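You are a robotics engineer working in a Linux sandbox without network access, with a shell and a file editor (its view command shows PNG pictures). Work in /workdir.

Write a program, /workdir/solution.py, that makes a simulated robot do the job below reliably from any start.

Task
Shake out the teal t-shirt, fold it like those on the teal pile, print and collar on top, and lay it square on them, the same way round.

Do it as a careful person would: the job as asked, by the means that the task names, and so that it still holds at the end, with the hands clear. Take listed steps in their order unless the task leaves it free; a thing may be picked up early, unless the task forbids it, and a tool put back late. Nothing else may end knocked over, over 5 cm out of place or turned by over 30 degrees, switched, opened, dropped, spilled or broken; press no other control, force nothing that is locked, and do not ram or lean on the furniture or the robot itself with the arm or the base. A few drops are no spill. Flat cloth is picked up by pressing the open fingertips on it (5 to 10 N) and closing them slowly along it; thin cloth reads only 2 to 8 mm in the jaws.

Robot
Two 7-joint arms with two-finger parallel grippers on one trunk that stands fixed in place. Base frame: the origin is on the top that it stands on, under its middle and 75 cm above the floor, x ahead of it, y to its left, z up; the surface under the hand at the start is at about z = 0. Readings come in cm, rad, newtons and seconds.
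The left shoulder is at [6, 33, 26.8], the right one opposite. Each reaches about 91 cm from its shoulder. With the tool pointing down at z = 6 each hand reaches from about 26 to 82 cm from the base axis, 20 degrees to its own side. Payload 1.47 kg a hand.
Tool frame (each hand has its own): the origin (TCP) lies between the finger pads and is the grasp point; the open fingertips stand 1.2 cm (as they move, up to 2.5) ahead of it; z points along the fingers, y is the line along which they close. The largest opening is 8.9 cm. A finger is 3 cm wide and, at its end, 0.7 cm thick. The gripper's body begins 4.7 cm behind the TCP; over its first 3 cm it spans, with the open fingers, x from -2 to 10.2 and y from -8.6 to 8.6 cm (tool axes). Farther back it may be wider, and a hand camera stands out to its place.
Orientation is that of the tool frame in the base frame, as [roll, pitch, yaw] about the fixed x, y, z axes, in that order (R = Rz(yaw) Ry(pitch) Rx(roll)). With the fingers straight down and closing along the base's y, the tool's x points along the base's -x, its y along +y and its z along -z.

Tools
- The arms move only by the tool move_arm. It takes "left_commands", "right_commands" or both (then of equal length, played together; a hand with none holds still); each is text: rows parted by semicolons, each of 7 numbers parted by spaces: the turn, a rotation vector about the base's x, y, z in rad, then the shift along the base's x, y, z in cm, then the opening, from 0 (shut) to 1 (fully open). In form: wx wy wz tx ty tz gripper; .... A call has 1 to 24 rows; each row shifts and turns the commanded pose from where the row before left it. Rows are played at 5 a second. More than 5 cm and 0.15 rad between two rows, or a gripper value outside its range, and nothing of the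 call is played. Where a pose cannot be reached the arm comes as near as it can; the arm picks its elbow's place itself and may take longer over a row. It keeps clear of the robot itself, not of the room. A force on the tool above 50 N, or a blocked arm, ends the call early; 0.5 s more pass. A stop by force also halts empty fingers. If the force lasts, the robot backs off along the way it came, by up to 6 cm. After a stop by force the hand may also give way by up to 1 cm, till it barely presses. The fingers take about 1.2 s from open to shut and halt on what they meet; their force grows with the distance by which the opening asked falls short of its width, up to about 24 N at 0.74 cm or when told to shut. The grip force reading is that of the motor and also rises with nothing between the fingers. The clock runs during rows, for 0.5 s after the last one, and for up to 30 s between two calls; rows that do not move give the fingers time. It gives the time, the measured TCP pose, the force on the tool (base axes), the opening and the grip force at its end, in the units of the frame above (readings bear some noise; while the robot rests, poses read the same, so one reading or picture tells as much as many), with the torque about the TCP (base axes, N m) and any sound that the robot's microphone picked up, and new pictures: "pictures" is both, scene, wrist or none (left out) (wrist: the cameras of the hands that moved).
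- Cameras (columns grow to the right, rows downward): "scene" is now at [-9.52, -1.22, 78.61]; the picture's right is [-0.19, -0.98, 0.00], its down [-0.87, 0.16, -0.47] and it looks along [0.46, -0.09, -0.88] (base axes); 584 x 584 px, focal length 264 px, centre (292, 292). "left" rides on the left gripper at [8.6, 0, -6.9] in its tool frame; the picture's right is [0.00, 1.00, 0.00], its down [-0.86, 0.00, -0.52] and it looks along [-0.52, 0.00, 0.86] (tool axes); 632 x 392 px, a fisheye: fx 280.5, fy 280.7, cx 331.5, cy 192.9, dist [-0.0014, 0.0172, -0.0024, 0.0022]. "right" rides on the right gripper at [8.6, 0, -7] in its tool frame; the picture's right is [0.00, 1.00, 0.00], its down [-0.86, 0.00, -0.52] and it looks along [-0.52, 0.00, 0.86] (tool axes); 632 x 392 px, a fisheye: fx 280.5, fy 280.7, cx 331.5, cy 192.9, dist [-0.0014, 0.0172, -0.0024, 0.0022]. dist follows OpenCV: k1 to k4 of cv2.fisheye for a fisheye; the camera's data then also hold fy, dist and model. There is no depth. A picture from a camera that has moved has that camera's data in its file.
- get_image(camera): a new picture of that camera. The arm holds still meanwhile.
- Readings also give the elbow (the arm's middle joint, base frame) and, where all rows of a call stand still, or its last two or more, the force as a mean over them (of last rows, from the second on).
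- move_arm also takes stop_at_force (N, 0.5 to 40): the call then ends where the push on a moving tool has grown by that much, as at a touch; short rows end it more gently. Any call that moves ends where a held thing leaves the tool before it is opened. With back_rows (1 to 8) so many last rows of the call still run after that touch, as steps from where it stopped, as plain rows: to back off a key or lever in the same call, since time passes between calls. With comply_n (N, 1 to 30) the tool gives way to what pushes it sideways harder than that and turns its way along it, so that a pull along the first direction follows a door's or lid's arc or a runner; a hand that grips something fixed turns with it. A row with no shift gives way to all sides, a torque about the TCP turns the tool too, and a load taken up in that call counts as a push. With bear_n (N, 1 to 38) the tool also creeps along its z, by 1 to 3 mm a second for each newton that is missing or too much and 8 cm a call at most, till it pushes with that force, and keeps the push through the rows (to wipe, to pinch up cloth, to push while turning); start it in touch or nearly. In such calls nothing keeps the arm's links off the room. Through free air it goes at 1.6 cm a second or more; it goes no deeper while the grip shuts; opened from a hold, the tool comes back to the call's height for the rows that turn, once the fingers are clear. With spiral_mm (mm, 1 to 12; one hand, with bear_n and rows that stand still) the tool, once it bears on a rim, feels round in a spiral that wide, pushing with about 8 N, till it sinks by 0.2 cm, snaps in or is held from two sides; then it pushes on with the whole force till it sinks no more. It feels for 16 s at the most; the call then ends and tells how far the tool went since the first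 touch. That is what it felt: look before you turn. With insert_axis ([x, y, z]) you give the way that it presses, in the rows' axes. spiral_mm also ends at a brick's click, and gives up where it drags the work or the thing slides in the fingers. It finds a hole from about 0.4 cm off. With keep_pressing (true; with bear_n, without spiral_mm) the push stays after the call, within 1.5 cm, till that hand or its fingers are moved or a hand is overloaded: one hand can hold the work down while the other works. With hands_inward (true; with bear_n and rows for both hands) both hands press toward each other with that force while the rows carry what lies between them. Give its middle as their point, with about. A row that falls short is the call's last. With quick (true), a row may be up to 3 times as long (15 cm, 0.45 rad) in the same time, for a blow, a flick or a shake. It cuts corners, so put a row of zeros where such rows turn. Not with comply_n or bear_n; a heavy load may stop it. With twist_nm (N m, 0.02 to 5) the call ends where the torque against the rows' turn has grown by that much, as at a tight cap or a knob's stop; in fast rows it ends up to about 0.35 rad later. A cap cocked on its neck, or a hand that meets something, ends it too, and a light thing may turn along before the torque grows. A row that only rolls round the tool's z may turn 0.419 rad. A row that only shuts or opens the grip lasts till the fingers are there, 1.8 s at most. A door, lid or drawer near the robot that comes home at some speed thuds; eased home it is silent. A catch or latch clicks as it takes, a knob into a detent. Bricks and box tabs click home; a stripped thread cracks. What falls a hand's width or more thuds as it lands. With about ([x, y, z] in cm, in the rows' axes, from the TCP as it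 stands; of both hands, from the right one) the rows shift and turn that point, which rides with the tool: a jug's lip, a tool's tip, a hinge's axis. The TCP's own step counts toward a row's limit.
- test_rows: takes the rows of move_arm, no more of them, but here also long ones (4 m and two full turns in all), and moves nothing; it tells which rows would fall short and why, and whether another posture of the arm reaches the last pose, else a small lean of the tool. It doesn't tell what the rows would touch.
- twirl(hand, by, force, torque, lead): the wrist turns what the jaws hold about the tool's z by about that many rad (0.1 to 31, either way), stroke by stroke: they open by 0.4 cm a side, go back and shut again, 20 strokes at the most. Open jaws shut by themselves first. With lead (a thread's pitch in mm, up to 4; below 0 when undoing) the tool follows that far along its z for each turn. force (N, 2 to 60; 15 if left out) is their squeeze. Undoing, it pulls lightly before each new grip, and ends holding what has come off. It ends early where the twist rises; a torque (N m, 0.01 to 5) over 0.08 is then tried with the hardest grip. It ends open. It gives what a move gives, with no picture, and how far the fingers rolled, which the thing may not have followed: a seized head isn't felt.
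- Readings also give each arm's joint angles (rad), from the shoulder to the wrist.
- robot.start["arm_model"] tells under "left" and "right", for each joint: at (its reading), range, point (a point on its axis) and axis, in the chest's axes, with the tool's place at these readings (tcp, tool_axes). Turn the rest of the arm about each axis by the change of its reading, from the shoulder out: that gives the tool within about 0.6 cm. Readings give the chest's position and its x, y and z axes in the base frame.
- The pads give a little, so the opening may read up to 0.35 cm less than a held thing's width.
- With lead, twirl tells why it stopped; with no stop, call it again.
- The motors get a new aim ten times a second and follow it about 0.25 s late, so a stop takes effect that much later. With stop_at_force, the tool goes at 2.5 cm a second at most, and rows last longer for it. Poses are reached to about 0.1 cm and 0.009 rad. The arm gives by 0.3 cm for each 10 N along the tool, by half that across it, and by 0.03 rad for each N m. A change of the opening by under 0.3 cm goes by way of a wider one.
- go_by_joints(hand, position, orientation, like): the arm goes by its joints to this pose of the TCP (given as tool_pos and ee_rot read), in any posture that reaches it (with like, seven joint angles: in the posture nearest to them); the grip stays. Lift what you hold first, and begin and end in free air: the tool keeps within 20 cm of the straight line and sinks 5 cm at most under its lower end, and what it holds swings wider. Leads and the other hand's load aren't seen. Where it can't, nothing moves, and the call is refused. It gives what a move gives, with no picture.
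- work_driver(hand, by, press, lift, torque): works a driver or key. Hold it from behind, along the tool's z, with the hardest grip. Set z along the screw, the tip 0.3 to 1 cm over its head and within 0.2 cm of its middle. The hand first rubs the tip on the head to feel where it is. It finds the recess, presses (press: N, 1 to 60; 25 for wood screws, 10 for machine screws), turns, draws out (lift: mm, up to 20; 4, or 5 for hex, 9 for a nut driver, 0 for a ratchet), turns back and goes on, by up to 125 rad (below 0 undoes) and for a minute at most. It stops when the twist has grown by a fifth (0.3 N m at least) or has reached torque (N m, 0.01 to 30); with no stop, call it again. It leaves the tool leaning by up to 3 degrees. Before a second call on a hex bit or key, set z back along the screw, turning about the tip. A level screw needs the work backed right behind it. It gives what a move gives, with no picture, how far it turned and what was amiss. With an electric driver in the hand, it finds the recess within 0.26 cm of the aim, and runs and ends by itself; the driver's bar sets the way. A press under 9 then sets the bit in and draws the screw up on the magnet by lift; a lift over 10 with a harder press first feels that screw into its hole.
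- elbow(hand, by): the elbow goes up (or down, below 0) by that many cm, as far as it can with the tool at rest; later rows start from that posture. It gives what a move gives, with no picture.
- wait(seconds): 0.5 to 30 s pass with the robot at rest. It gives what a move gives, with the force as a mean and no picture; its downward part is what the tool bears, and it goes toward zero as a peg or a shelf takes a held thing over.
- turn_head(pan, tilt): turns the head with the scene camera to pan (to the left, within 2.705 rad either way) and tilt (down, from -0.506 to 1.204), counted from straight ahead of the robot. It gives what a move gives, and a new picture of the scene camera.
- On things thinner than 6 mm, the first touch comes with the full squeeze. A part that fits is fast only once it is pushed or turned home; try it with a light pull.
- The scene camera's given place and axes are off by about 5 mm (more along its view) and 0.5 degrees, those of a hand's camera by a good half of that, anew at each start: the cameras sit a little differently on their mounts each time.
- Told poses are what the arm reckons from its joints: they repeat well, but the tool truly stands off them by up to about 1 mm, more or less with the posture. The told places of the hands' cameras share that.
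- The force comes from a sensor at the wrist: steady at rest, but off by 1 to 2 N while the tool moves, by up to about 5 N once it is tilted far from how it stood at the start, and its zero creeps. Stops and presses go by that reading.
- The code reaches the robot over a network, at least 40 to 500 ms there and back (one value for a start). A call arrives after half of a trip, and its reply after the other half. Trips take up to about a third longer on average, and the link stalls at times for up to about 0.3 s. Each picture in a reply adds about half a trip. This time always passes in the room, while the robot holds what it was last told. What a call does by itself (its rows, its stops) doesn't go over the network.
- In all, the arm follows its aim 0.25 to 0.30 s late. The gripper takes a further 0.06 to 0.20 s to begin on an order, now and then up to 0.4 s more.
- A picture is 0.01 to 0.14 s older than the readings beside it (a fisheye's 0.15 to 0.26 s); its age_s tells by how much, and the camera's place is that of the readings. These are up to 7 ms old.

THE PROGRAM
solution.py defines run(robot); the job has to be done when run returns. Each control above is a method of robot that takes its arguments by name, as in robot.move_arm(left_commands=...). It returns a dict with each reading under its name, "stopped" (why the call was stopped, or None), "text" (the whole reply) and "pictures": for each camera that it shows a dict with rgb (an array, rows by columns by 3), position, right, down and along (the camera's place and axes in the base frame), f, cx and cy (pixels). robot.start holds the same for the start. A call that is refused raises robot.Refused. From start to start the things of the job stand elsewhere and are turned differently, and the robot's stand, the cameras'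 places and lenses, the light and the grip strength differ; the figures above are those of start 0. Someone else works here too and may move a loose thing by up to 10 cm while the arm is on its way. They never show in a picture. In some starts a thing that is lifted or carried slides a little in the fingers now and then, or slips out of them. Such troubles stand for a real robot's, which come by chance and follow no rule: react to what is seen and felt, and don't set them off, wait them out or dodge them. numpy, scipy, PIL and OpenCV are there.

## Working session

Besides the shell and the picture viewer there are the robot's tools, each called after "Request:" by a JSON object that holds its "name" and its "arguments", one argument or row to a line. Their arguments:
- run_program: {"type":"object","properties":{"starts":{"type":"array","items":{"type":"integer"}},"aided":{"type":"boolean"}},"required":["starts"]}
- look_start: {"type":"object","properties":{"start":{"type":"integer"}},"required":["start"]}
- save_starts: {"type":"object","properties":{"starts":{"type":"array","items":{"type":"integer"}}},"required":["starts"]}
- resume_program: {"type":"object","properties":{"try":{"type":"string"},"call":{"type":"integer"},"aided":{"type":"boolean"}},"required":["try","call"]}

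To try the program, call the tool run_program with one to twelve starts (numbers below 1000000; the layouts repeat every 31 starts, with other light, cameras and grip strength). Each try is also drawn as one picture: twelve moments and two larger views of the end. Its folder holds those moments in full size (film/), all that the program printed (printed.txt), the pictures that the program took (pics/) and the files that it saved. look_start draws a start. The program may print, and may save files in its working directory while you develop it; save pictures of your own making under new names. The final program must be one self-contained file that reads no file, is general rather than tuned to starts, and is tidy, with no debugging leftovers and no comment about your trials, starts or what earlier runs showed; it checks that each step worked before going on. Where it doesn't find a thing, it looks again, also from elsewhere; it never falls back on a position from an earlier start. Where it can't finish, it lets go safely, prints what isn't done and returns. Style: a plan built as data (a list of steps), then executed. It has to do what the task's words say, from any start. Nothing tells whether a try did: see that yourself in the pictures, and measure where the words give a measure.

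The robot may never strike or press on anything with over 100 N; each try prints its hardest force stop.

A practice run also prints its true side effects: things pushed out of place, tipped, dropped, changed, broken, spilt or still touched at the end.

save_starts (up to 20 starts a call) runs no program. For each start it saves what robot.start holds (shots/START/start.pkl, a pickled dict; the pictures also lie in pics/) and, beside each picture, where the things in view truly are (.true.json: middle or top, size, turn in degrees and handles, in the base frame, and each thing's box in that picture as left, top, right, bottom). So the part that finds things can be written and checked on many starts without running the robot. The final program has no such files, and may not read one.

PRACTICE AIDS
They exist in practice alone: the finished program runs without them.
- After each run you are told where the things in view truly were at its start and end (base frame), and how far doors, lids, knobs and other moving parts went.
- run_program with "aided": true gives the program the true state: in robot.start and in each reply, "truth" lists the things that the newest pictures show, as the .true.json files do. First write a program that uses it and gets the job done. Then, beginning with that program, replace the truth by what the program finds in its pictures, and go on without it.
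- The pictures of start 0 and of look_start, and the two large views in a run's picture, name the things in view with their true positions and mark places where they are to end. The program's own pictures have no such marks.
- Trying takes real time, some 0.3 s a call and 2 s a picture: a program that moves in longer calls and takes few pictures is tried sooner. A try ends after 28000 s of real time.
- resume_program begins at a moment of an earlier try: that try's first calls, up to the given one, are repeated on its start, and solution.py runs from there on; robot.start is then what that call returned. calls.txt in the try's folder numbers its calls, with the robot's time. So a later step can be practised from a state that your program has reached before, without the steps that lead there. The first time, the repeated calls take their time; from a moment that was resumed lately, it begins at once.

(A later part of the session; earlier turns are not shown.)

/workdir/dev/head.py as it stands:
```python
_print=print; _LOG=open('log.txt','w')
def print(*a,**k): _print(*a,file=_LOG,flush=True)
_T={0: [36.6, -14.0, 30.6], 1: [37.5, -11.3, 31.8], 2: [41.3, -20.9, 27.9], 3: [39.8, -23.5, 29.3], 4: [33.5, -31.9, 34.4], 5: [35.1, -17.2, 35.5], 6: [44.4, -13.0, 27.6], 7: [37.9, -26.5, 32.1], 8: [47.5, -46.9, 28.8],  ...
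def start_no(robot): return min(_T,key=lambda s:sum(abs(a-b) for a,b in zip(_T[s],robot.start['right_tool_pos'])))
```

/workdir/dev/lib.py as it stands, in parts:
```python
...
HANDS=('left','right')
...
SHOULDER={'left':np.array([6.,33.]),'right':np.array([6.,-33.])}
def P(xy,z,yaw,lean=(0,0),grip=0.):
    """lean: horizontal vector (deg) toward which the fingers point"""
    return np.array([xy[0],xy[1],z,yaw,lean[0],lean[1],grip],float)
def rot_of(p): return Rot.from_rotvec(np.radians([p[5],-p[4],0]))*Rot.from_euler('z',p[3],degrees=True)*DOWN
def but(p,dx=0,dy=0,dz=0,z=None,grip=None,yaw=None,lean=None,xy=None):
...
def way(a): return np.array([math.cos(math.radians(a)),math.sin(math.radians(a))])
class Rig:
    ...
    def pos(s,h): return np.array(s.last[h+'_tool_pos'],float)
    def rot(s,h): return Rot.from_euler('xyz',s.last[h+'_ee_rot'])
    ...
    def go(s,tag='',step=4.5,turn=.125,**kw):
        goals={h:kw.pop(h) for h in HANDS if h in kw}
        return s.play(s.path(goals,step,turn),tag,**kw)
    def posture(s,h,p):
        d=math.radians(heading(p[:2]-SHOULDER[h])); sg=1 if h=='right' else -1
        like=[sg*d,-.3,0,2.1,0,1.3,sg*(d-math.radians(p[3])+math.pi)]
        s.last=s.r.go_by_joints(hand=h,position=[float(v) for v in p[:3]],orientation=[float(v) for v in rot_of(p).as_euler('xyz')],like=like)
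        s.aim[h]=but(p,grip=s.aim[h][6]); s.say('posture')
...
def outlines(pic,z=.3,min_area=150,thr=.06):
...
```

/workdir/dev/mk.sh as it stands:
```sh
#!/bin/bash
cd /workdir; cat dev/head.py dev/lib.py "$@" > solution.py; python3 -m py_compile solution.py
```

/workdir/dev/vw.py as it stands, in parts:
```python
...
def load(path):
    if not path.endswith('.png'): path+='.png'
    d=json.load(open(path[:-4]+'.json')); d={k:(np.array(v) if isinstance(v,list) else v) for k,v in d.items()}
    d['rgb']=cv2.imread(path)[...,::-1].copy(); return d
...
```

```bash
cd /workdir; python3 - <<'E'
import json
for s in range(31):
    t=json.load(open(f'shots/{s}/pics/000_scene.true.json'))['things']
    print(s,[x['centre'] for x in t if 'teal' in x['name']][:2],[x.get('neck') for x in t if 'neck' in x],[x.get('yaw') for x in t if 'folded' in x['name']])
E
cat > dev/p1.py <<'E'
def run(robot):
    g=Rig(robot); S=start_no(robot); fake=not hasattr(robot,'elbow')
    pc=max(outlines(robot.start['pictures']['scene'],3.9)[:2],key=lambda c:c[:,1].mean())
    yp=(pc[:,1].min()+pc[:,1].max())/2+1.5; yc=yp-52; print('yp',yp)
    def test(tag,goals):
        if fake: return
        args={}
        for h,path in goals.items():
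            p,R=g.pos(h),g.rot(h); rows=[]
            for a in path:
                Q=rot_of(a); rows.append(np.r_[(Q*R.inv()).as_rotvec(),a[:3]-p,a[6]]); p,R=a[:3],Q
            args[h+'_commands']='; '.join(' '.join(f'{v:.4f}' for v in r) for r in rows)
        try: print(tag,robot.test_rows(**args)['text'][:330].replace('\n',' | '))
        except Exception as e: print(tag,'refused',e)
    g.posture('left',P((45,yp),38,180,(0,0),1)); g.posture('right',P((49,yc),36,185,(0,0),1))
    for D,l,r in ((22,0,0),(20,0,0),(19,5,5),(18,10,10),(18,5,15),(16.5,10,10),(16.5,15,15),(15,10,10),(15,15,15),(15,20,15),(15,10,20),(15,20,20),(13,20,20),(13,25,25),(11,25,25)):
        a=P((40.5-D/2,yc),3.8,180,(l,0),.9); b=P((40.5+D/2,yc),3.8,185,(-r,0),.9)
        test((D,l,r),dict(left=[P((33,yc+20),25,180,(l,0),.9),but(a,z=12),a],right=[but(b,z=12),b,b]))
    F=np.array([54.5,yp]); pu=np.array([1.,0])
    for D,l,r in ((15,18,18),(18,10,10)):
        h=D/2; m=np.array([40.5,yc]); a0,a1=180,90
        def two(m,z,ang,ln=0,rr=r,rn=0,grip=0):
            u=way(ang); n=way(ang+90)
            return P(m+h*u,z,ang,ln*n-l*u,grip),P(m-h*u,z,ang+5,rr*u+rn*n,grip)
        def both2(tag,Q,**kw):
            g.go(tag,left=[a[0] for a in Q],right=[a[1] for a in Q],check=False,**kw)
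            print('    off',[np.round(np.linalg.norm(g.pos(k)-g.aim[k][:3]),1) for k in HANDS],[np.round(g.last[k+'_joint angles'],1) for k in HANDS])
            if g.last['stopped']: print(g.last['text'][:500])
        print('variant',D,l,r); ly=float(np.clip(2.4*(F[1]-h-17),r,36))
        both2('above',[two(m,24,a0)])
        both2('lift',[two(np.array([m[0]-3,max(m[1],-12)]),46,a0,30)])
        both2('carry1',[two(np.array([33,(m[1]+F[1])/2-3]),47,135,30,max(r,20))])
        both2('carry2',[two(F-pu*31,47,a1,38,max(r,25))])
        both2('carry3',[two(F-pu*35,43,a1,38,max(r,25))])
        both2('lay1',[two(F-pu*19,25,a1,38,max(r,ly-5))])
        both2('lay2',[two(F-pu*2,11,a1,30,ly)])
        g.go('up',left=[but(g.aim['left'],dz=8),P((45,yp),38,130),P((45,yp),38,180)],right=[but(g.aim['right'],dz=5,dy=-3),P((45,yp-35),30,95),P((49,yc),36,185)],check=False)
E
dev/mk.sh dev/vis.py dev/p1.py; cd /tmp; python3 /workdir/dev/fake.py 0; tail -32 log.txt | cut -c1-220
```

```text
0 [[28.2, -5.0, 2.1], [36.6, 41.4, 2.9]] [[25.8, -26.5, 0.2]] [91.0, 89.0]
1 [[29.8, -4.7, 2.1], [36.6, 41.4, 2.9]] [[24.4, -25.7, 0.2]] [91.0, 89.0]
2 [[31.5, -2.5, 2.1], [36.7, 41.4, 2.9]] [[29.6, -24.1, 0.2]] [91.0, 89.0]
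3 [[31.1, -9.8, 2.1], [36.7, 36.4, 2.9]] [[24.4, -30.4, 0.2]] [91.0, 89.0]
4 [[32.4, -14.6, 2.1], [36.7, 31.4, 2.9]] [[28.9, -36.0, 0.2]] [91.0, 89.0]
5 [[30.2, -4.7, 2.1], [36.6, 41.4, 2.9]] [[29.6, -26.3, 0.2]] [91.0, 89.0]
6 [[29.4, -3.2, 2.1], [36.7, 41.4, 2.9]] [[27.7, -24.8, 0.2]] [91.0, 89.0]
7 [[31.8, -11.7, 2.1], [36.7, 36.4, 2.9]] [[26.3, -32.7, 0.2]] [91.0, 89.0]
8 [[32.7, -13.0, 2.1], [36.7, 31.4, 2.9]] [[27.5, -34.0, 0.2]] [91.0, 89.0]
9 [[30.5, -14.4, 2.1], [36.6, 31.4, 2.9]] [[30.3, -36.1, 0.2]] [91.0, 89.0]
10 [[29.6, -4.5, 2.1], [36.7, 41.4, 2.9]] [[22.8, -25.1, 0.2]] [91.0, 89.0]
11 [[30.6, -11.5, 2.1], [36.6, 31.4, 2.9]] [[26.6, -32.7, 0.2]] [91.0, 89.0]
12 [[27.6, -1.9, 2.1], [36.6, 41.4, 2.9]] [[25.1, -23.4, 0.2]] [91.0, 89.0]
13 [[34.0, -0.6, 2.1], [36.6, 41.4, 2.9]] [[30.7, -22.0, 0.2]] [91.0, 89.0]
14 [[29.4, -1.7, 2.1], [36.7, 41.4, 2.9]] [[25.9, -23.1, 0.2]] [91.0, 89.0]
15 [[28.6, -2.1, 2.1], [36.7, 41.4, 2.9]] [[26.4, -23.7, 0.2]] [91.0, 89.0]
16 [[31.8, -4.8, 2.1], [36.7, 41.4, 2.9]] [[31.3, -26.4, 0.2]] [91.0, 89.0]
17 [[29.7, -3.2, 2.1], [36.6, 41.4, 2.9]] [[27.4, -24.7, 0.2]] [91.0, 89.0]
18 [[28.8, -7.4, 2.1], [36.7, 36.4, 2.9]] [[23.9, -28.5, 0.2]] [91.0, 89.0]
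19 [[32.0, -1.4, 2.1], [36.7, 41.4, 2.9]] [[28.3, -22.7, 0.2]] [91.0, 89.0]
20 [[31.3, -1.1, 2.1], [36.6, 41.4, 2.9]] [[27.7, -22.5, 0.2]] [91.0, 89.0]
21 [[27.7, -8.9, 2.1], [36.6, 36.4, 2.9]] [[27.0, -30.5, 0.2]] [91.0, 89.0]
22 [[28.7, -3.6, 2.1], [36.7, 41.4, 2.9]] [[23.7, -24.6, 0.2]] [91.0, 89.0]
23 [[27.9, -1.5, 2.1], [36.7, 41.4, 2.9]] [[25.4, -23.0, 0.2]] [91.0, 89.0]
24 [[31.0, -4.4, 2.1], [36.7, 41.4, 2.9]] [[30.7, -26.1, 0.2]] [91.0, 89.0]
25 [[32.2, -2.2, 2.1], [36.7, 41.4, 2.9]] [[29.0, -23.7, 0.2]] [91.0, 89.0]
26 [[27.8, -2.5, 2.1], [36.7, 41.4, 2.9]] [[24.3, -23.9, 0.2]] [91.0, 89.0]
27 [[28.0, -4.4, 2.1], [36.7, 41.4, 2.9]] [[26.5, -26.0, 0.2]] [91.0, 89.0]
28 [[28.3, -4.2, 2.1], [36.7, 41.4, 2.9]] [[20.6, -24.4, 0.2]] [91.0, 89.0]
29 [[32.6, 0.4, 2.1], [36.7, 41.4, 2.9]] [[29.2, -21.0, 0.2]] [91.0, 89.0]
30 [[28.8, -2.0, 2.1], [36.7, 41.4, 2.9]] [[25.7, -23.5, 0.2]] [91.0, 89.0]
   !! right short 2.2 q7 2.81 q4 1.00
   !! right short 0.0 q7 2.82 q4 0.83
   !! right short 0.0 q7 2.76 q4 1.30
   !! right short 1.1 q7 2.80 q4 1.02
   !! right short 8.0 q7 2.86 q4 0.02
   !! right short 41.0 q7 2.87 q4 0.00
yp 42.83333333333333
[3.0/0] posture: l[45.  42.8 38. ] w8.87 F[0. 0. 0.] e[ 4 33 57] q4 1.86 q7 -0.2 r[ 36.6 -14.   30.5] w8.87 F[0. 0. 0.] e[  3 -41  55] q4 2.21 q7 -2.4 
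[6.0/0] posture: l[45.  42.8 38. ] w8.87 F[0. 0. 0.] e[ 4 33 57] q4 1.86 q7 -0.2 r[49.  -9.2 36. ] w8.87 F[0. 0. 0.] e[ 12 -30  56] q4 1.60 q7 0.4 
variant 15 18 18
[9.4/0] above: l[33.  -9.2 24. ] w0.43 F[0. 0. 0.] e[ 8 28 56] q4 2.07 q7 1.3 r[48.  -9.2 24. ] w0.43 F[0. 0. 0.] e[ 18 -27  54] q4 1.64 q7 0.3 
    off [np.float64(0.0), np.float64(0.0)] [array([ 1.1, -0. ,  0. ,  2.1, -0.3,  1. ,  1.3]), array([ 0.4,  0.3, -0. ,  1.6,  0.1,  1.5,  0.3])]
[11.2/0] lift: l[30.  -9.2 46. ] w0.43 F[0. 0. 0.] e[ 3 39 56] q4 2.02 q7 1.1 r[45.  -9.2 46. ] w0.43 F[0. 0. 0.] e[ 20 -26  52] q4 0.82 q7 0.5 
    off [np.float64(0.0), np.float64(0.0)] [array([ 1.1, -0.4, -0. ,  2. , -0. ,  0.9,  1.1]), array([0.5, 0.4, 0. , 0.8, 0.2, 2.2, 0.5])]
[13.6/0] carry1: l[27.7 19.1 47. ] w0.43 F[0. 0. 0.] e[-8 37 53] q4 2.05 q7 -0.5 r[38.3  8.5 47. ] w0.43 F[0. 0. 0.] e[ 16 -24  53] q4 0.98 q7 1.5 
    off [np.float64(0.0), np.float64(0.0)] [array([ 0.2, -0.7, -0.1,  2.1,  0.5,  1.8, -0.5]), array([0.7, 0.3, 0. , 1. , 0.4, 1.9, 1.5])]
[16.0/0] carry2: l[23.5 50.3 47. ] w0.43 F[0. 0. 0.] e[ 8 34 56] q4 1.48 q7 -2.3 r[23.2 33.6 45.7] w0.43 F[0. 0. 0.] e[13 -8 41] q4 0.14 q7 2.8 
    off [np.float64(0.0), np.float64(2.2)] [array([-0.6, -0.1, -0. ,  1.5, -0.2,  2.5, -2.3]), array([1.3, 0.9, 0.1, 0.1, 0.1, 1.7, 2.8])]
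[17.2/0] carry3: l[19.5 50.3 43. ] w0.43 F[0. 0. 0.] e[ 4 32 57] q4 1.76 q7 -2.3 r[19.5 35.3 43. ] w0.43 F[0. 0. 0.] e[ 10 -13  49] q4 0.83 q7 2.8 
    off [np.float64(0.0), np.float64(0.0)] [array([-0.7, -0.2, -0. ,  1.8, -0.2,  2.3, -2.3]), array([ 1.3,  0.6, -0. ,  0.8,  0.1,  1.3,  2.8])]
[19.2/0] lay1: l[35.5 50.3 25. ] w0.43 F[0. 0. 0.] e[15 38 55] q4 1.79 q7 -2.1 r[35.5 35.3 25. ] w0.43 F[0. 0. 0.] e[ 16 -14  47] q4 1.30 q7 2.4 
    off [np.float64(0.0), np.float64(0.0)] [array([-0.5,  0.2,  0. ,  1.8, -0. ,  1.9, -2.1]), array([1.1, 0.6, 0. , 1.3, 0.3, 0.8, 2.4])]
[21.0/0] lay2: l[52.5 50.3 11. ] w0.43 F[0. 0. 0.] e[28 42 45] q4 1.33 q7 -2.0 r[52.5 35.3 11. ] w0.43 F[0. 0. 0.] e[ 24 -10  31] q4 0.63 q7 2.1 
    off [np.float64(0.0), np.float64(0.0)] [array([-0.4,  0.7,  0. ,  1.3,  0.1,  1.7, -2. ]), array([0.9, 1.2, 0. , 0.6, 0.5, 0.8, 2.1])]
[26.4/1] up: l[45.  42.8 38. ] w0.43 F[0. 0. 0.] e[ 4 32 57] q4 1.86 q7 -0.2 r[49.  -9.2 36. ] w0.43 F[0. 0. 0.] e[ 12 -30  56] q4 1.60 q7 0.4 
variant 18 10 10
[29.8/1] above: l[31.5 -9.2 24. ] w0.43 F[0. 0. 0.] e[ 9 28 56] q4 2.02 q7 1.2 r[49.5 -9.2 24. ] w0.43 F[0. 0. 0.] e[ 16 -28  54] q4 1.73 q7 0.4 
    off [np.float64(0.0), np.float64(0.0)] [array([ 1.1,  0. ,  0. ,  2. , -0.2,  1. ,  1.2]), array([ 0.5,  0.2, -0. ,  1.7,  0.1,  1.4,  0.4])]
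[31.6/1] lift: l[28.5 -9.2 46. ] w0.43 F[0. 0. 0.] e[ 3 38 56] q4 1.96 q7 1.0 r[46.5 -9.2 46. ] w0.43 F[0. 0. 0.] e[ 18 -27  54] q4 0.98 q7 0.4 
    off [np.float64(0.0), np.float64(0.0)] [array([ 1. , -0.4, -0. ,  2. ,  0.1,  1. ,  1. ]), array([0.5, 0.3, 0. , 1. , 0.1, 2. , 0.4])]
[34.0/1] carry1: l[26.6 20.2 47. ] w0.43 F[0. 0. 0.] e[-6 36 54] q4 1.96 q7 -0.5 r[39.4  7.5 47. ] w0.43 F[0. 0. 0.] e[ 17 -24  53] q4 0.97 q7 1.5 
    off [np.float64(0.0), np.float64(0.0)] [array([ 0.2, -0.6, -0.1,  2. ,  0.5,  2. , -0.5]), array([0.7, 0.3, 0. , 1. , 0.4, 1.9, 1.5])]
[36.4/1] carry2: l[23.5 51.8 47. ] w0.43 F[0. 0. 0.] e[ 7 34 57] q4 1.52 q7 -2.3 r[23.4 32.9 46.3] w0.43 F[0. 0. 0.] e[14 -8 41] q4 0.11 q7 2.8 
    off [np.float64(0.0), np.float64(1.1)] [array([-0.6, -0.1, -0. ,  1.5, -0.3,  2.4, -2.3]), array([1.3, 0.9, 0.1, 0.1, 0.1, 1.7, 2.8])]
[37.6/1] carry3: l[19.5 51.8 43. ] w0.43 F[0. 0. 0.] e[ 3 31 56] q4 1.79 q7 -2.3 r[19.5 34.  35. ] w0.43 F[0. 0. 0.] e[13 -5 34] q4 -0.05 q7 2.9 
    off [np.float64(0.0), np.float64(8.0)] [array([-0.6, -0.3, -0. ,  1.8, -0.3,  2.3, -2.3]), array([ 1.3,  1.1,  0. , -0.1,  0.1,  1.8,  2.9])]
[39.8/1] lay1: l[35.5 51.8 25. ] w0.43 F[0. 0. 0.] e[15 37 55] q4 1.82 q7 -2.0 r[20.7  9.6 -4.6] w0.43 F[0. 0. 0.] e[18 -9 13] q4 -0.05 q7 2.8 
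    off [np.float64(0.0), np.float64(41.0)] [array([-0.5,  0.2,  0. ,  1.8, -0.1,  1.8, -2. ]), array([ 1.1,  1.9,  0.1, -0.1,  0.3,  2.4,  2.8])]Traceback (most recent call last):
  File "/workdir/dev/fake.py", line 35, in <module>
    runpy.run_path('/workdir/solution.py')['run'](Fake(int(sys.argv[1]) if len(sys.argv)>1 else 0))
    ~~~~~~~~~~~~~~~~~~~~~~~~~~~~~~~~~~~~~~~~~~~~~^^^^^^^^^^^^^^^^^^^^^^^^^^^^^^^^^^^^^^^^^^^^^^^^^^
  File "/workdir/solution.py", line 271, in run
    both2('lay2',[two(F-pu*2,11,a1,30,ly)])
    ~~~~~^^^^^^^^^^^^^^^^^^^^^^^^^^^^^^^^^^
  File "/workdir/solution.py", line 261, in both2
    g.go(tag,left=[a[0] for a in Q],right=[a[1] for a in Q],check=False,**kw)
    ~~~~^^^^^^^^^^^^^^^^^^^^^^^^^^^^^^^^^^^^^^^^^^^^^^^^^^^^^^^^^^^^^^^^^^^^^
  File "/workdir/solution.py", line 115, in go
    return s.play(s.path(goals,step,turn),tag,**kw)
           ~~~~~~^^^^^^^^^^^^^^^^^^^^^^^^^^^^^^^^^^
  File "/workdir/solution.py", line 97, in play
    s.last=s.r.move_arm(**args,pictures=pictures if k+size>=n else 'none',**kw)
           ~~~~~~~~~~~~^^^^^^^^^^^^^^^^^^^^^^^^^^^^^^^^^^^^^^^^^^^^^^^^^^^^^^^^
  File "/workdir/dev/fake.py", line 22, in move_arm
    assert np.linalg.norm(r[:3])<=.15*k and np.linalg.norm(r[3:6])<=5*k and 0<=r[6]<=1,r
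           ^^^^^^^^^^^^^^^^^^^^^^^^^^^^^^^^^^^^^^^^^^^^^^^^^^^^^^^^^^^^^^^^^^^^^^^^^^^
AssertionError: [0.6847, -0.3724, -0.0453, 9.1155, 12.105, 13.3935, 0.0]
```

```bash
cd /workdir; python3 - <<'E'
import re
s=open('dev/p1.py').read()
s='''def within_reach(h,p,toward):
    p=p.copy(); sh=np.r_[SHOULDER[h],26.8]
    for _ in range(40):
        z=rot_of(p).apply([0,0,1]); d=p[:3]-24.7*z-sh
        if math.hypot(d@z,np.linalg.norm(np.cross(d,z))-7.6)<60.: break
        p[4:6]+=toward
    return p
'''+s
s=s.replace("P(m-h*u,z,ang+5,rr*u+rn*n,grip)","within_reach('right',P(m-h*u,z,ang+5,rr*u+rn*n,grip),u)")
s=s.replace("/2+1.5;","/2+.3;")
s=s.replace("ly=float(np.clip(2.4*(F[1]-h-17),r,36))","ly=r")
s=s.replace("47,135,30,max(r,20))","46,135,30,r,5)").replace("47,a1,38,max(r,25))","45,a1,38,r,20)").replace("43,a1,38,max(r,25))","43,a1,38,r,20)").replace("38,max(r,ly-5))","38,r,25)").replace("11,a1,30,ly)","11,a1,30,r,30)")
s=s.replace("print('    off',","print('    off',g.aim['right'][4:6],")
open('dev/p1.py','w').write(s)
E
dev/mk.sh dev/vis.py dev/p1.py; cd /tmp; python3 /workdir/dev/fake.py 0; tail -32 log.txt | cut -c1-220
```

```text
   !! right short 6.3 q7 0.99 q4 1.46
   !! right short 5.3 q7 1.42 q4 1.14
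   !! right short 0.0 q7 2.47 q4 1.30
   !! right short 0.0 q7 2.57 q4 1.19
   !! right short 0.0 q7 2.48 q4 1.27
   !! right short 2.6 q7 1.99 q4 1.12
   !! right short 1.2 q7 2.28 q4 1.51
   !! right short 5.9 q7 1.08 q4 1.55
   !! right short 4.9 q7 1.39 q4 1.14
   !! right short 0.0 q7 2.49 q4 1.30
   !! right short 0.0 q7 2.59 q4 1.18
   !! right short 0.0 q7 2.50 q4 1.26
   !! right short 2.6 q7 2.06 q4 1.10
   !! right short 1.5 q7 2.28 q4 1.51
variant 15 18 18
[9.4/0] above: l[ 33.  -10.4  24. ] w0.43 F[0. 0. 0.] e[ 9 27 56] q4 2.03 q7 1.3 r[ 48.  -10.4  24. ] w0.43 F[0. 0. 0.] e[ 17 -28  54] q4 1.66 q7 0.3 
    off [-18.   0.] [np.float64(0.0), np.float64(0.0)] [array([ 1.1,  0. ,  0. ,  2. , -0.3,  1. ,  1.3]), array([ 0.4,  0.3, -0. ,  1.7,  0.1,  1.5,  0.3])]
[11.4/0] lift: l[ 30.  -10.4  46. ] w0.43 F[0. 0. 0.] e[ 3 38 56] q4 1.99 q7 1.1 r[ 40.7 -11.   41.5] w0.43 F[0. 0. 0.] e[ 29 -28  44] q4 0.67 q7 1.0 
    off [-58.   0.] [np.float64(0.0), np.float64(6.3)] [array([ 1.1, -0.4, -0. ,  2. , -0. ,  0.9,  1.1]), array([0. , 0.8, 0.9, 0.7, 0.1, 2.6, 1. ])]
[14.2/0] carry1: l[27.7 17.9 46. ] w0.43 F[0. 0. 0.] e[-8 37 53] q4 2.09 q7 -0.5 r[38.3  7.3 46. ] w0.43 F[0. 0. 0.] e[ 18 -26  53] q4 1.14 q7 1.4 
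    off [-33.94  26.87] [np.float64(0.0), np.float64(0.0)] [array([ 0.2, -0.7, -0.1,  2.1,  0.5,  1.8, -0.5]), array([ 0.6,  0.3, -0. ,  1.1,  0.7,  1.9,  1.4])]
[16.6/0] carry2: l[23.5 49.1 45. ] w0.43 F[0. 0. 0.] e[ 7 34 57] q4 1.59 q7 -2.2 r[23.5 34.1 45. ] w0.43 F[0. 0. 0.] e[ 13 -18  52] q4 1.18 q7 2.5 
    off [-20.  41.] [np.float64(0.0), np.float64(0.0)] [array([-0.6, -0.1, -0. ,  1.6, -0.2,  2.4, -2.2]), array([1.1, 0.4, 0. , 1.2, 0.7, 1.1, 2.5])]
[17.6/0] carry3: l[19.5 49.1 43. ] w0.43 F[0. 0. 0.] e[ 4 31 56] q4 1.78 q7 -2.3 r[19.5 34.1 43. ] w0.43 F[0. 0. 0.] e[ 12 -18  52] q4 1.19 q7 2.6 
    off [-20.  35.] [np.float64(0.0), np.float64(0.0)] [array([-0.6, -0.3, -0. ,  1.8, -0.2,  2.3, -2.3]), array([1.2, 0.4, 0. , 1.2, 0.6, 1.1, 2.6])]
[19.6/0] lay1: l[35.5 49.1 25. ] w0.43 F[0. 0. 0.] e[15 38 55] q4 1.81 q7 -2.0 r[35.5 34.1 25. ] w0.43 F[0. 0. 0.] e[ 19 -14  45] q4 1.16 q7 2.1 
    off [-25.  38.] [np.float64(0.0), np.float64(0.0)] [array([-0.5,  0.2,  0. ,  1.8, -0. ,  1.9, -2. ]), array([1. , 0.7, 0. , 1.2, 0.8, 1.1, 2.1])]
[21.4/0] lay2: l[52.5 49.1 11. ] w0.43 F[0. 0. 0.] e[28 42 45] q4 1.36 q7 -2.0 r[50.3 32.9 10.8] w0.43 F[0. 0. 0.] e[ 28 -13  28] q4 0.56 q7 1.7 
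    off [-30.  58.] [np.float64(0.0), np.float64(2.6)] [array([-0.4,  0.7,  0. ,  1.4,  0.1,  1.7, -2. ]), array([0.7, 1.4, 0.1, 0.6, 1.1, 1.2, 1.7])]
[28.0/0] up: l[45.  41.6 38. ] w0.43 F[0. 0. 0.] e[ 4 32 56] q4 1.87 q7 -0.2 r[ 49.  -10.4  36. ] w0.43 F[0. 0. 0.] e[ 11 -30  56] q4 1.62 q7 0.4 
variant 18 10 10
[31.4/0] above: l[ 31.5 -10.4  24. ] w0.43 F[0. 0. 0.] e[ 9 27 56] q4 1.98 q7 1.2 r[ 49.5 -10.4  24. ] w0.43 F[0. 0. 0.] e[ 16 -28  55] q4 1.75 q7 0.3 
    off [-10.   0.] [np.float64(0.0), np.float64(0.0)] [array([ 1.1,  0. ,  0. ,  2. , -0.2,  1. ,  1.2]), array([ 0.4,  0.2, -0. ,  1.8,  0.1,  1.4,  0.3])]
[33.4/1] lift: l[ 28.5 -10.4  46. ] w0.43 F[0. 0. 0.] e[ 4 37 56] q4 1.93 q7 1.0 r[ 43.4 -11.7  41.2] w0.43 F[0. 0. 0.] e[ 31 -27  42] q4 0.41 q7 1.1 
    off [-50.   0.] [np.float64(0.0), np.float64(5.9)] [array([ 1.1, -0.3, -0. ,  1.9,  0.1,  1. ,  1. ]), array([0.1, 0.9, 1. , 0.4, 0.1, 2.6, 1.1])]
[36.0/1] carry1: l[26.6 19.  46. ] w0.43 F[0. 0. 0.] e[-7 37 54] q4 2.01 q7 -0.5 r[39.4  6.3 46. ] w0.43 F[0. 0. 0.] e[ 19 -26  53] q4 1.14 q7 1.4 
    off [-36.06  28.99] [np.float64(0.0), np.float64(0.0)] [array([ 0.2, -0.6, -0.1,  2. ,  0.5,  1.9, -0.5]), array([ 0.5,  0.3, -0. ,  1.1,  0.8,  1.9,  1.4])]
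[38.4/1] carry2: l[23.5 50.6 45. ] w0.43 F[0. 0. 0.] e[ 6 33 57] q4 1.62 q7 -2.2 r[23.5 32.6 45. ] w0.43 F[0. 0. 0.] e[ 13 -19  52] q4 1.18 q7 2.5 
    off [-20.  38.] [np.float64(0.0), np.float64(0.0)] [array([-0.5, -0.2, -0. ,  1.6, -0.3,  2.3, -2.2]), array([1.1, 0.4, 0. , 1.2, 0.6, 1.2, 2.5])]
[39.4/1] carry3: l[19.5 50.6 43. ] w0.43 F[0. 0. 0.] e[ 3 31 56] q4 1.81 q7 -2.3 r[19.5 32.6 43. ] w0.43 F[0. 0. 0.] e[ 12 -18  52] q4 1.18 q7 2.6 
    off [-20.  32.] [np.float64(0.0), np.float64(0.0)] [array([-0.6, -0.3, -0. ,  1.8, -0.3,  2.3, -2.3]), array([1.2, 0.4, 0. , 1.2, 0.5, 1.2, 2.6])]
[41.4/1] lay1: l[35.5 50.6 25. ] w0.43 F[0. 0. 0.] e[14 37 55] q4 1.84 q7 -2.0 r[35.5 32.6 25. ] w0.43 F[0. 0. 0.] e[ 19 -14  46] q4 1.15 q7 2.2 
    off [-25.  34.] [np.float64(0.0), np.float64(0.0)] [array([-0.5,  0.1,  0. ,  1.8, -0.1,  1.8, -2. ]), array([1. , 0.7, 0. , 1.2, 0.8, 1.1, 2.2])]
[43.2/1] lay2: l[52.5 50.6 11. ] w0.43 F[0. 0. 0.] e[27 41 46] q4 1.40 q7 -1.9 r[50.4 31.2 10.7] w0.43 F[0. 0. 0.] e[ 28 -13  25] q4 0.32 q7 2.0 
    off [-30.  50.] [np.float64(0.0), np.float64(2.6)] [array([-0.4,  0.7,  0. ,  1.4, -0. ,  1.6, -1.9]), array([0.7, 1.5, 0.3, 0.3, 0.7, 1.3, 2. ])]
[49.6/1] up: l[45.  41.6 38. ] w0.43 F[0. 0. 0.] e[ 4 32 56] q4 1.87 q7 -0.2 r[ 49.  -10.4  36. ] w0.43 F[0. 0. 0.] e[ 11 -30  56] q4 1.62 q7 0.4 
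```

```bash
cd /workdir; python3 - <<'E'
s=open('dev/p1.py').read()
s=s[s.index('def run'):]
i=s.index("    for D,l,r in ((15,18,18)")
s=s[:i]+'''    for D,l,r in ((15,18,18),(18,10,10)):
        h=D/2; m=np.array([40.5,yc]); a0,a1=180,90
        def two(m,z,ang,ln=0,rr=r,grip=0):
            u=way(ang); n=way(ang+90)
            Q=P(m+h*u,z,ang,ln*n-l*u,grip),P(m-h*u,z,ang+5,rr*u,grip)
            for q in Q: q[:3]-=2.5*rot_of(q).apply([0,0,1])
            return Q
        def both2(tag,Q,**kw):
            g.go(tag,left=[a[0] for a in Q],right=[a[1] for a in Q],check=False,**kw)
            print('    off',g.aim['right'][4:6],[float(np.round(np.linalg.norm(g.pos(k)-g.aim[k][:3]),1)) for k in HANDS],*[np.round(g.last[k+'_joint angles'],1) for k in HANDS])
            if g.last['stopped']: print(g.last['text'][:500])
        print('variant',D,l,r); ly=float(np.clip(2.4*(F[1]-h-17),r,42))
        both2('above',[two(m,22,a0)])
        both2('lift',[two(np.array([m[0]-4,max(m[1],-12)]),41,a0,25)])
        both2('carry1',[two(np.array([34,(m[1]+F[1])/2-3]),43,135,32,r)])
        both2('carry2',[two(F-pu*31,42,a1,38,max(r,ly-7))])
        both2('carry3',[two(F-pu*35,40,a1,38,max(r,ly-7))])
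        both2('lay1',[two(F-pu*19,23,a1,30,max(r,ly-12))])
        both2('lay2',[two(F-pu*2,8,a1,5,ly)])
        g.go('up',left=[but(g.aim['left'],dz=8),P((45,yp),38,130),P((45,yp),38,180)],right=[but(g.aim['right'],dz=3,dy=-5,dx=-3),P((42,yp-35),28,95),P((49,yc),36,185)],check=False)
'''
open('dev/p1.py','w').write(s)
E
dev/mk.sh dev/vis.py dev/p1.py; cd /tmp; python3 /workdir/dev/fake.py 0; tail -32 log.txt | cut -c1-220
```

```text
   !! right short 0.0 q7 2.68 q4 1.31
   !! right short 0.0 q7 2.75 q4 1.41
   !! right short 0.0 q7 2.68 q4 1.46
   !! right short 0.0 q7 2.70 q4 1.26
   !! right short 0.0 q7 2.76 q4 1.38
   !! right short 0.0 q7 2.70 q4 1.44
variant 15 18 18
[9.4/0] above: l[ 32.2 -10.4  24.4] w0.43 F[0. 0. 0.] e[ 8 28 56] q4 2.03 q7 1.3 r[ 48.8 -10.4  24.4] w0.43 F[0. 0. 0.] e[ 18 -28  54] q4 1.62 q7 0.3 
    off [-18.   0.] [0.0, 0.0] [ 1.1  0.   0.   2.  -0.3  1.   1.3] [ 0.4  0.3 -0.   1.6  0.1  1.5  0.3]
[11.2/0] lift: l[28.3 -9.3 43.1] w0.43 F[0. 0. 0.] e[ 3 38 56] q4 2.04 q7 1.2 r[ 44.8 -10.4  43.4] w0.43 F[0. 0. 0.] e[ 17 -28  54] q4 1.08 q7 0.4 
    off [-18.   0.] [0.0, 0.0] [ 1.1 -0.4 -0.   2.  -0.1  1.   1.2] [0.4 0.3 0.  1.1 0.2 2.1 0.4]
[13.6/0] carry1: l[29.1 19.4 45. ] w0.43 F[0. 0. 0.] e[-7 36 53] q4 2.09 q7 -0.6 r[39.8  6.8 45.4] w0.43 F[0. 0. 0.] e[ 16 -25  54] q4 1.07 q7 1.5 
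    off [-12.73  12.73] [0.0, 0.0] [ 0.2 -0.7 -0.1  2.1  0.6  1.8 -0.6] [0.7 0.3 0.  1.1 0.3 1.8 1.5]
[16.0/0] carry2: l[25.  49.9 43.9] w0.43 F[0. 0. 0.] e[ 8 34 56] q4 1.58 q7 -2.2 r[23.5 32.7 44.1] w0.43 F[0. 0. 0.] e[ 10 -20  53] q4 1.27 q7 2.7 
    off [ 0.   34.12] [0.0, 0.0] [-0.6 -0.1 -0.   1.6 -0.1  2.4 -2.2] [1.3 0.3 0.  1.3 0.2 1.  2.7]
[17.0/0] carry3: l[21.  49.9 41.9] w0.43 F[0. 0. 0.] e[ 5 32 57] q4 1.77 q7 -2.3 r[19.5 32.7 42.1] w0.43 F[0. 0. 0.] e[  9 -21  54] q4 1.41 q7 2.7 
    off [ 0.   34.12] [0.0, 0.0] [-0.6 -0.2 -0.   1.8 -0.2  2.3 -2.3] [1.3 0.3 0.  1.4 0.2 0.9 2.7]
[19.0/0] lay1: l[36.7 49.9 25. ] w0.43 F[0. 0. 0.] e[13 37 55] q4 1.85 q7 -2.1 r[35.5 32.9 25.2] w0.43 F[0. 0. 0.] e[ 15 -15  49] q4 1.39 q7 2.4 
    off [ 0.   29.12] [0.0, 0.0] [-0.5  0.1  0.   1.9  0.   1.8 -2.1] [ 1.1  0.6 -0.   1.4  0.3  0.8  2.4]
[21.0/0] lay2: l[52.7 49.9 10.4] w0.43 F[0. 0. 0.] e[21 40 52] q4 1.88 q7 -2.2 r[52.5 32.5  9.9] w0.43 F[0. 0. 0.] e[ 24 -12  37] q4 1.04 q7 1.8 
    off [ 0.   41.12] [0.0, 0.0] [-0.5  0.4  0.   1.9  0.3  1.1 -2.2] [0.9 1.  0.  1.  0.8 0.6 1.8]
[26.2/0] up: l[45.  41.6 38. ] w0.43 F[0. 0. 0.] e[ 4 32 56] q4 1.87 q7 -0.2 r[ 49.  -10.4  36. ] w0.43 F[0. 0. 0.] e[ 11 -30  56] q4 1.62 q7 0.4 
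variant 18 10 10
[29.6/1] above: l[ 31.1 -10.4  24.5] w0.43 F[0. 0. 0.] e[ 9 27 56] q4 1.98 q7 1.2 r[ 49.9 -10.4  24.5] w0.43 F[0. 0. 0.] e[ 16 -28  54] q4 1.72 q7 0.3 
    off [-10.   0.] [0.0, 0.0] [ 1.1  0.   0.   2.  -0.2  1.1  1.2] [ 0.4  0.2 -0.   1.7  0.1  1.4  0.3]
[31.4/1] lift: l[27.1 -9.3 43.2] w0.43 F[0. 0. 0.] e[ 4 38 56] q4 1.99 q7 1.1 r[ 45.9 -10.4  43.5] w0.43 F[0. 0. 0.] e[ 15 -28  55] q4 1.21 q7 0.4 
    off [-10.   0.] [0.0, 0.0] [ 1.1 -0.4 -0.   2.   0.   1.   1.1] [0.5 0.2 0.  1.2 0.1 1.9 0.4]
[33.8/1] carry1: l[28.3 20.2 45.1] w0.43 F[0. 0. 0.] e[-5 35 54] q4 2.00 q7 -0.6 r[40.7  6.  45.5] w0.43 F[0. 0. 0.] e[ 16 -24  53] q4 1.02 q7 1.5 
    off [-7.07  7.07] [0.0, 0.0] [ 0.1 -0.6 -0.1  2.   0.5  1.9 -0.6] [0.8 0.3 0.  1.  0.2 1.8 1.5]
[36.2/1] carry2: l[25.  51.  43.9] w0.43 F[0. 0. 0.] e[ 7 34 57] q4 1.61 q7 -2.2 r[23.5 31.4 44.2] w0.43 F[0. 0. 0.] e[ 10 -20  53] q4 1.23 q7 2.7 
    off [ 0.   30.52] [0.0, 0.0] [-0.5 -0.1 -0.   1.6 -0.2  2.3 -2.2] [1.3 0.3 0.  1.2 0.2 1.1 2.7]
[37.2/1] carry3: l[21.  51.  41.9] w0.43 F[0. 0. 0.] e[ 4 32 56] q4 1.81 q7 -2.3 r[19.5 31.4 42.2] w0.43 F[0. 0. 0.] e[  9 -21  54] q4 1.38 q7 2.8 
    off [ 0.   30.52] [0.0, 0.0] [-0.6 -0.3 -0.   1.8 -0.3  2.2 -2.3] [1.3 0.2 0.  1.4 0.1 1.  2.8]
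[39.2/1] lay1: l[36.7 51.  25.1] w0.43 F[0. 0. 0.] e[12 36 56] q4 1.89 q7 -2.0 r[35.5 31.6 25.3] w0.43 F[0. 0. 0.] e[ 15 -16  49] q4 1.38 q7 2.4 
    off [ 0.   25.52] [0.0, 0.0] [-0.5  0.1  0.   1.9 -0.1  1.7 -2. ] [ 1.1  0.5 -0.   1.4  0.3  0.8  2.4]
[41.2/1] lay2: l[52.7 51.1 10.5] w0.43 F[0. 0. 0.] e[20 39 52] q4 1.92 q7 -2.1 r[52.5 31.1 10. ] w0.43 F[0. 0. 0.] e[ 24 -12  38] q4 1.08 q7 1.9 
    off [ 0.   37.52] [0.0, 0.0] [-0.4  0.4  0.   1.9  0.1  1.  -2.1] [0.9 1.  0.  1.1 0.7 0.6 1.9]
[46.2/1] up: l[45.  41.6 38. ] w0.43 F[0. 0. 0.] e[ 4 32 56] q4 1.87 q7 -0.2 r[ 49.  -10.4  36. ] w0.43 F[0. 0. 0.] e[ 11 -30  56] q4 1.62 q7 0.4 
```

```bash
cd /workdir; sed -i 's/np.array(\[34,(m\[1\]+F\[1\])\/2-3\]),43,135,32,r/np.array([35,(m[1]+F[1])\/2-3]),43,135,36,r/' dev/p1.py; dev/mk.sh dev/vis.py dev/p1.py; cd /tmp; python3 /workdir/dev/fake.py 9 >/dev/null; grep carry1 log.txt | cut -c1-200
```

```text
[13.6/0] carry1: l[30.2  9.  44.9] w0.43 F[0. 0. 0.] e[-4 38 54] q4 2.09 q7 -0.4 r[40.8 -3.7 45.4] w0.43 F[0. 0. 0.] e[ 12 -30  56] q4 1.34 q7 1.3 
[33.8/1] carry1: l[29.4  9.8 45. ] w0.43 F[0. 0. 0.] e[-2 37 55] q4 1.99 q7 -0.4 r[41.7 -4.5 45.5] w0.43 F[0. 0. 0.] e[ 12 -29  56] q4 1.33 q7 1.3 
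```

Request:
{"name": "run_program", "arguments": {
  "starts": [0,9],
  "aided": true
}}

```text
start 0: the program ran to its end; ended at 62 s after 33 calls; force stops 0; side effects: none; picture: runs/012_start0/film.png
truly, at the start (base frame, cm): teal t-shirt middle [28.2, -5.0, 2.1], its own corners (two of the hem, then the upper outer ends) [[20.6, -2.0, 0.2], [31.6, 18.3, 0.2], [49.4, -16.7, 1.8], [11.9, 2.9, 0.3]], the middle of its top edge [25.8, -26.5, 0.2], 40% lying open; folded teal t-shirt middle [36.6, 41.4, 2.9], turned 91.0 degrees; folded teal t-shirt middle [34.9, 40.9, 0.9], turned 89.0 degrees
truly, at the end (base frame, cm): teal t-shirt middle [28.2, -5.0, 2.1], its own corners (two of the hem, then the upper outer ends) [[20.6, -2.0, 0.2], [31.6, 18.3, 0.2], [49.4, -16.7, 1.8], [11.9, 2.9, 0.3]], the middle of its top edge [25.8, -26.5, 0.2], 40% lying open; folded teal t-shirt middle [36.6, 41.4, 2.9], turned 91.0 degrees; folded teal t-shirt middle [34.9, 40.9, 0.9], turned 89.0 degrees

start 9: the program ran to its end; ended at 56 s after 33 calls; force stops 0; side effects: none; picture: runs/012_start9/film.png
truly, at the start (base frame, cm): teal t-shirt middle [30.5, -14.4, 2.1], its own corners (two of the hem, then the upper outer ends) [[22.6, -12.1, 0.2], [31.5, 9.1, 0.2], [52.8, -24.0, 1.8], [13.4, -8.1, 0.3]], the middle of its top edge [30.3, -36.1, 0.2], 40% lying open; folded teal t-shirt middle [36.6, 31.4, 2.9], turned 91.0 degrees; folded teal t-shirt middle [34.9, 30.9, 0.9], turned 89.0 degrees; circuit card middle [26.9, -61.5, 4.0], turned 90.0 degrees; microphone capsule middle [19.8, -61.5, 3.4], turned 90.0 degrees; parts rack middle [17.0, -61.5, 2.2], turned 90.0 degrees
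truly, at the end (base frame, cm): teal t-shirt middle [30.5, -14.4, 2.1], its own corners (two of the hem, then the upper outer ends) [[22.6, -12.1, 0.2], [31.5, 9.1, 0.2], [52.8, -24.0, 1.8], [13.4, -8.1, 0.3]], the middle of its top edge [30.3, -36.1, 0.2], 40% lying open; folded teal t-shirt middle [36.6, 31.4, 2.9], turned 91.0 degrees; folded teal t-shirt middle [34.9, 30.9, 0.9], turned 89.0 degrees
```

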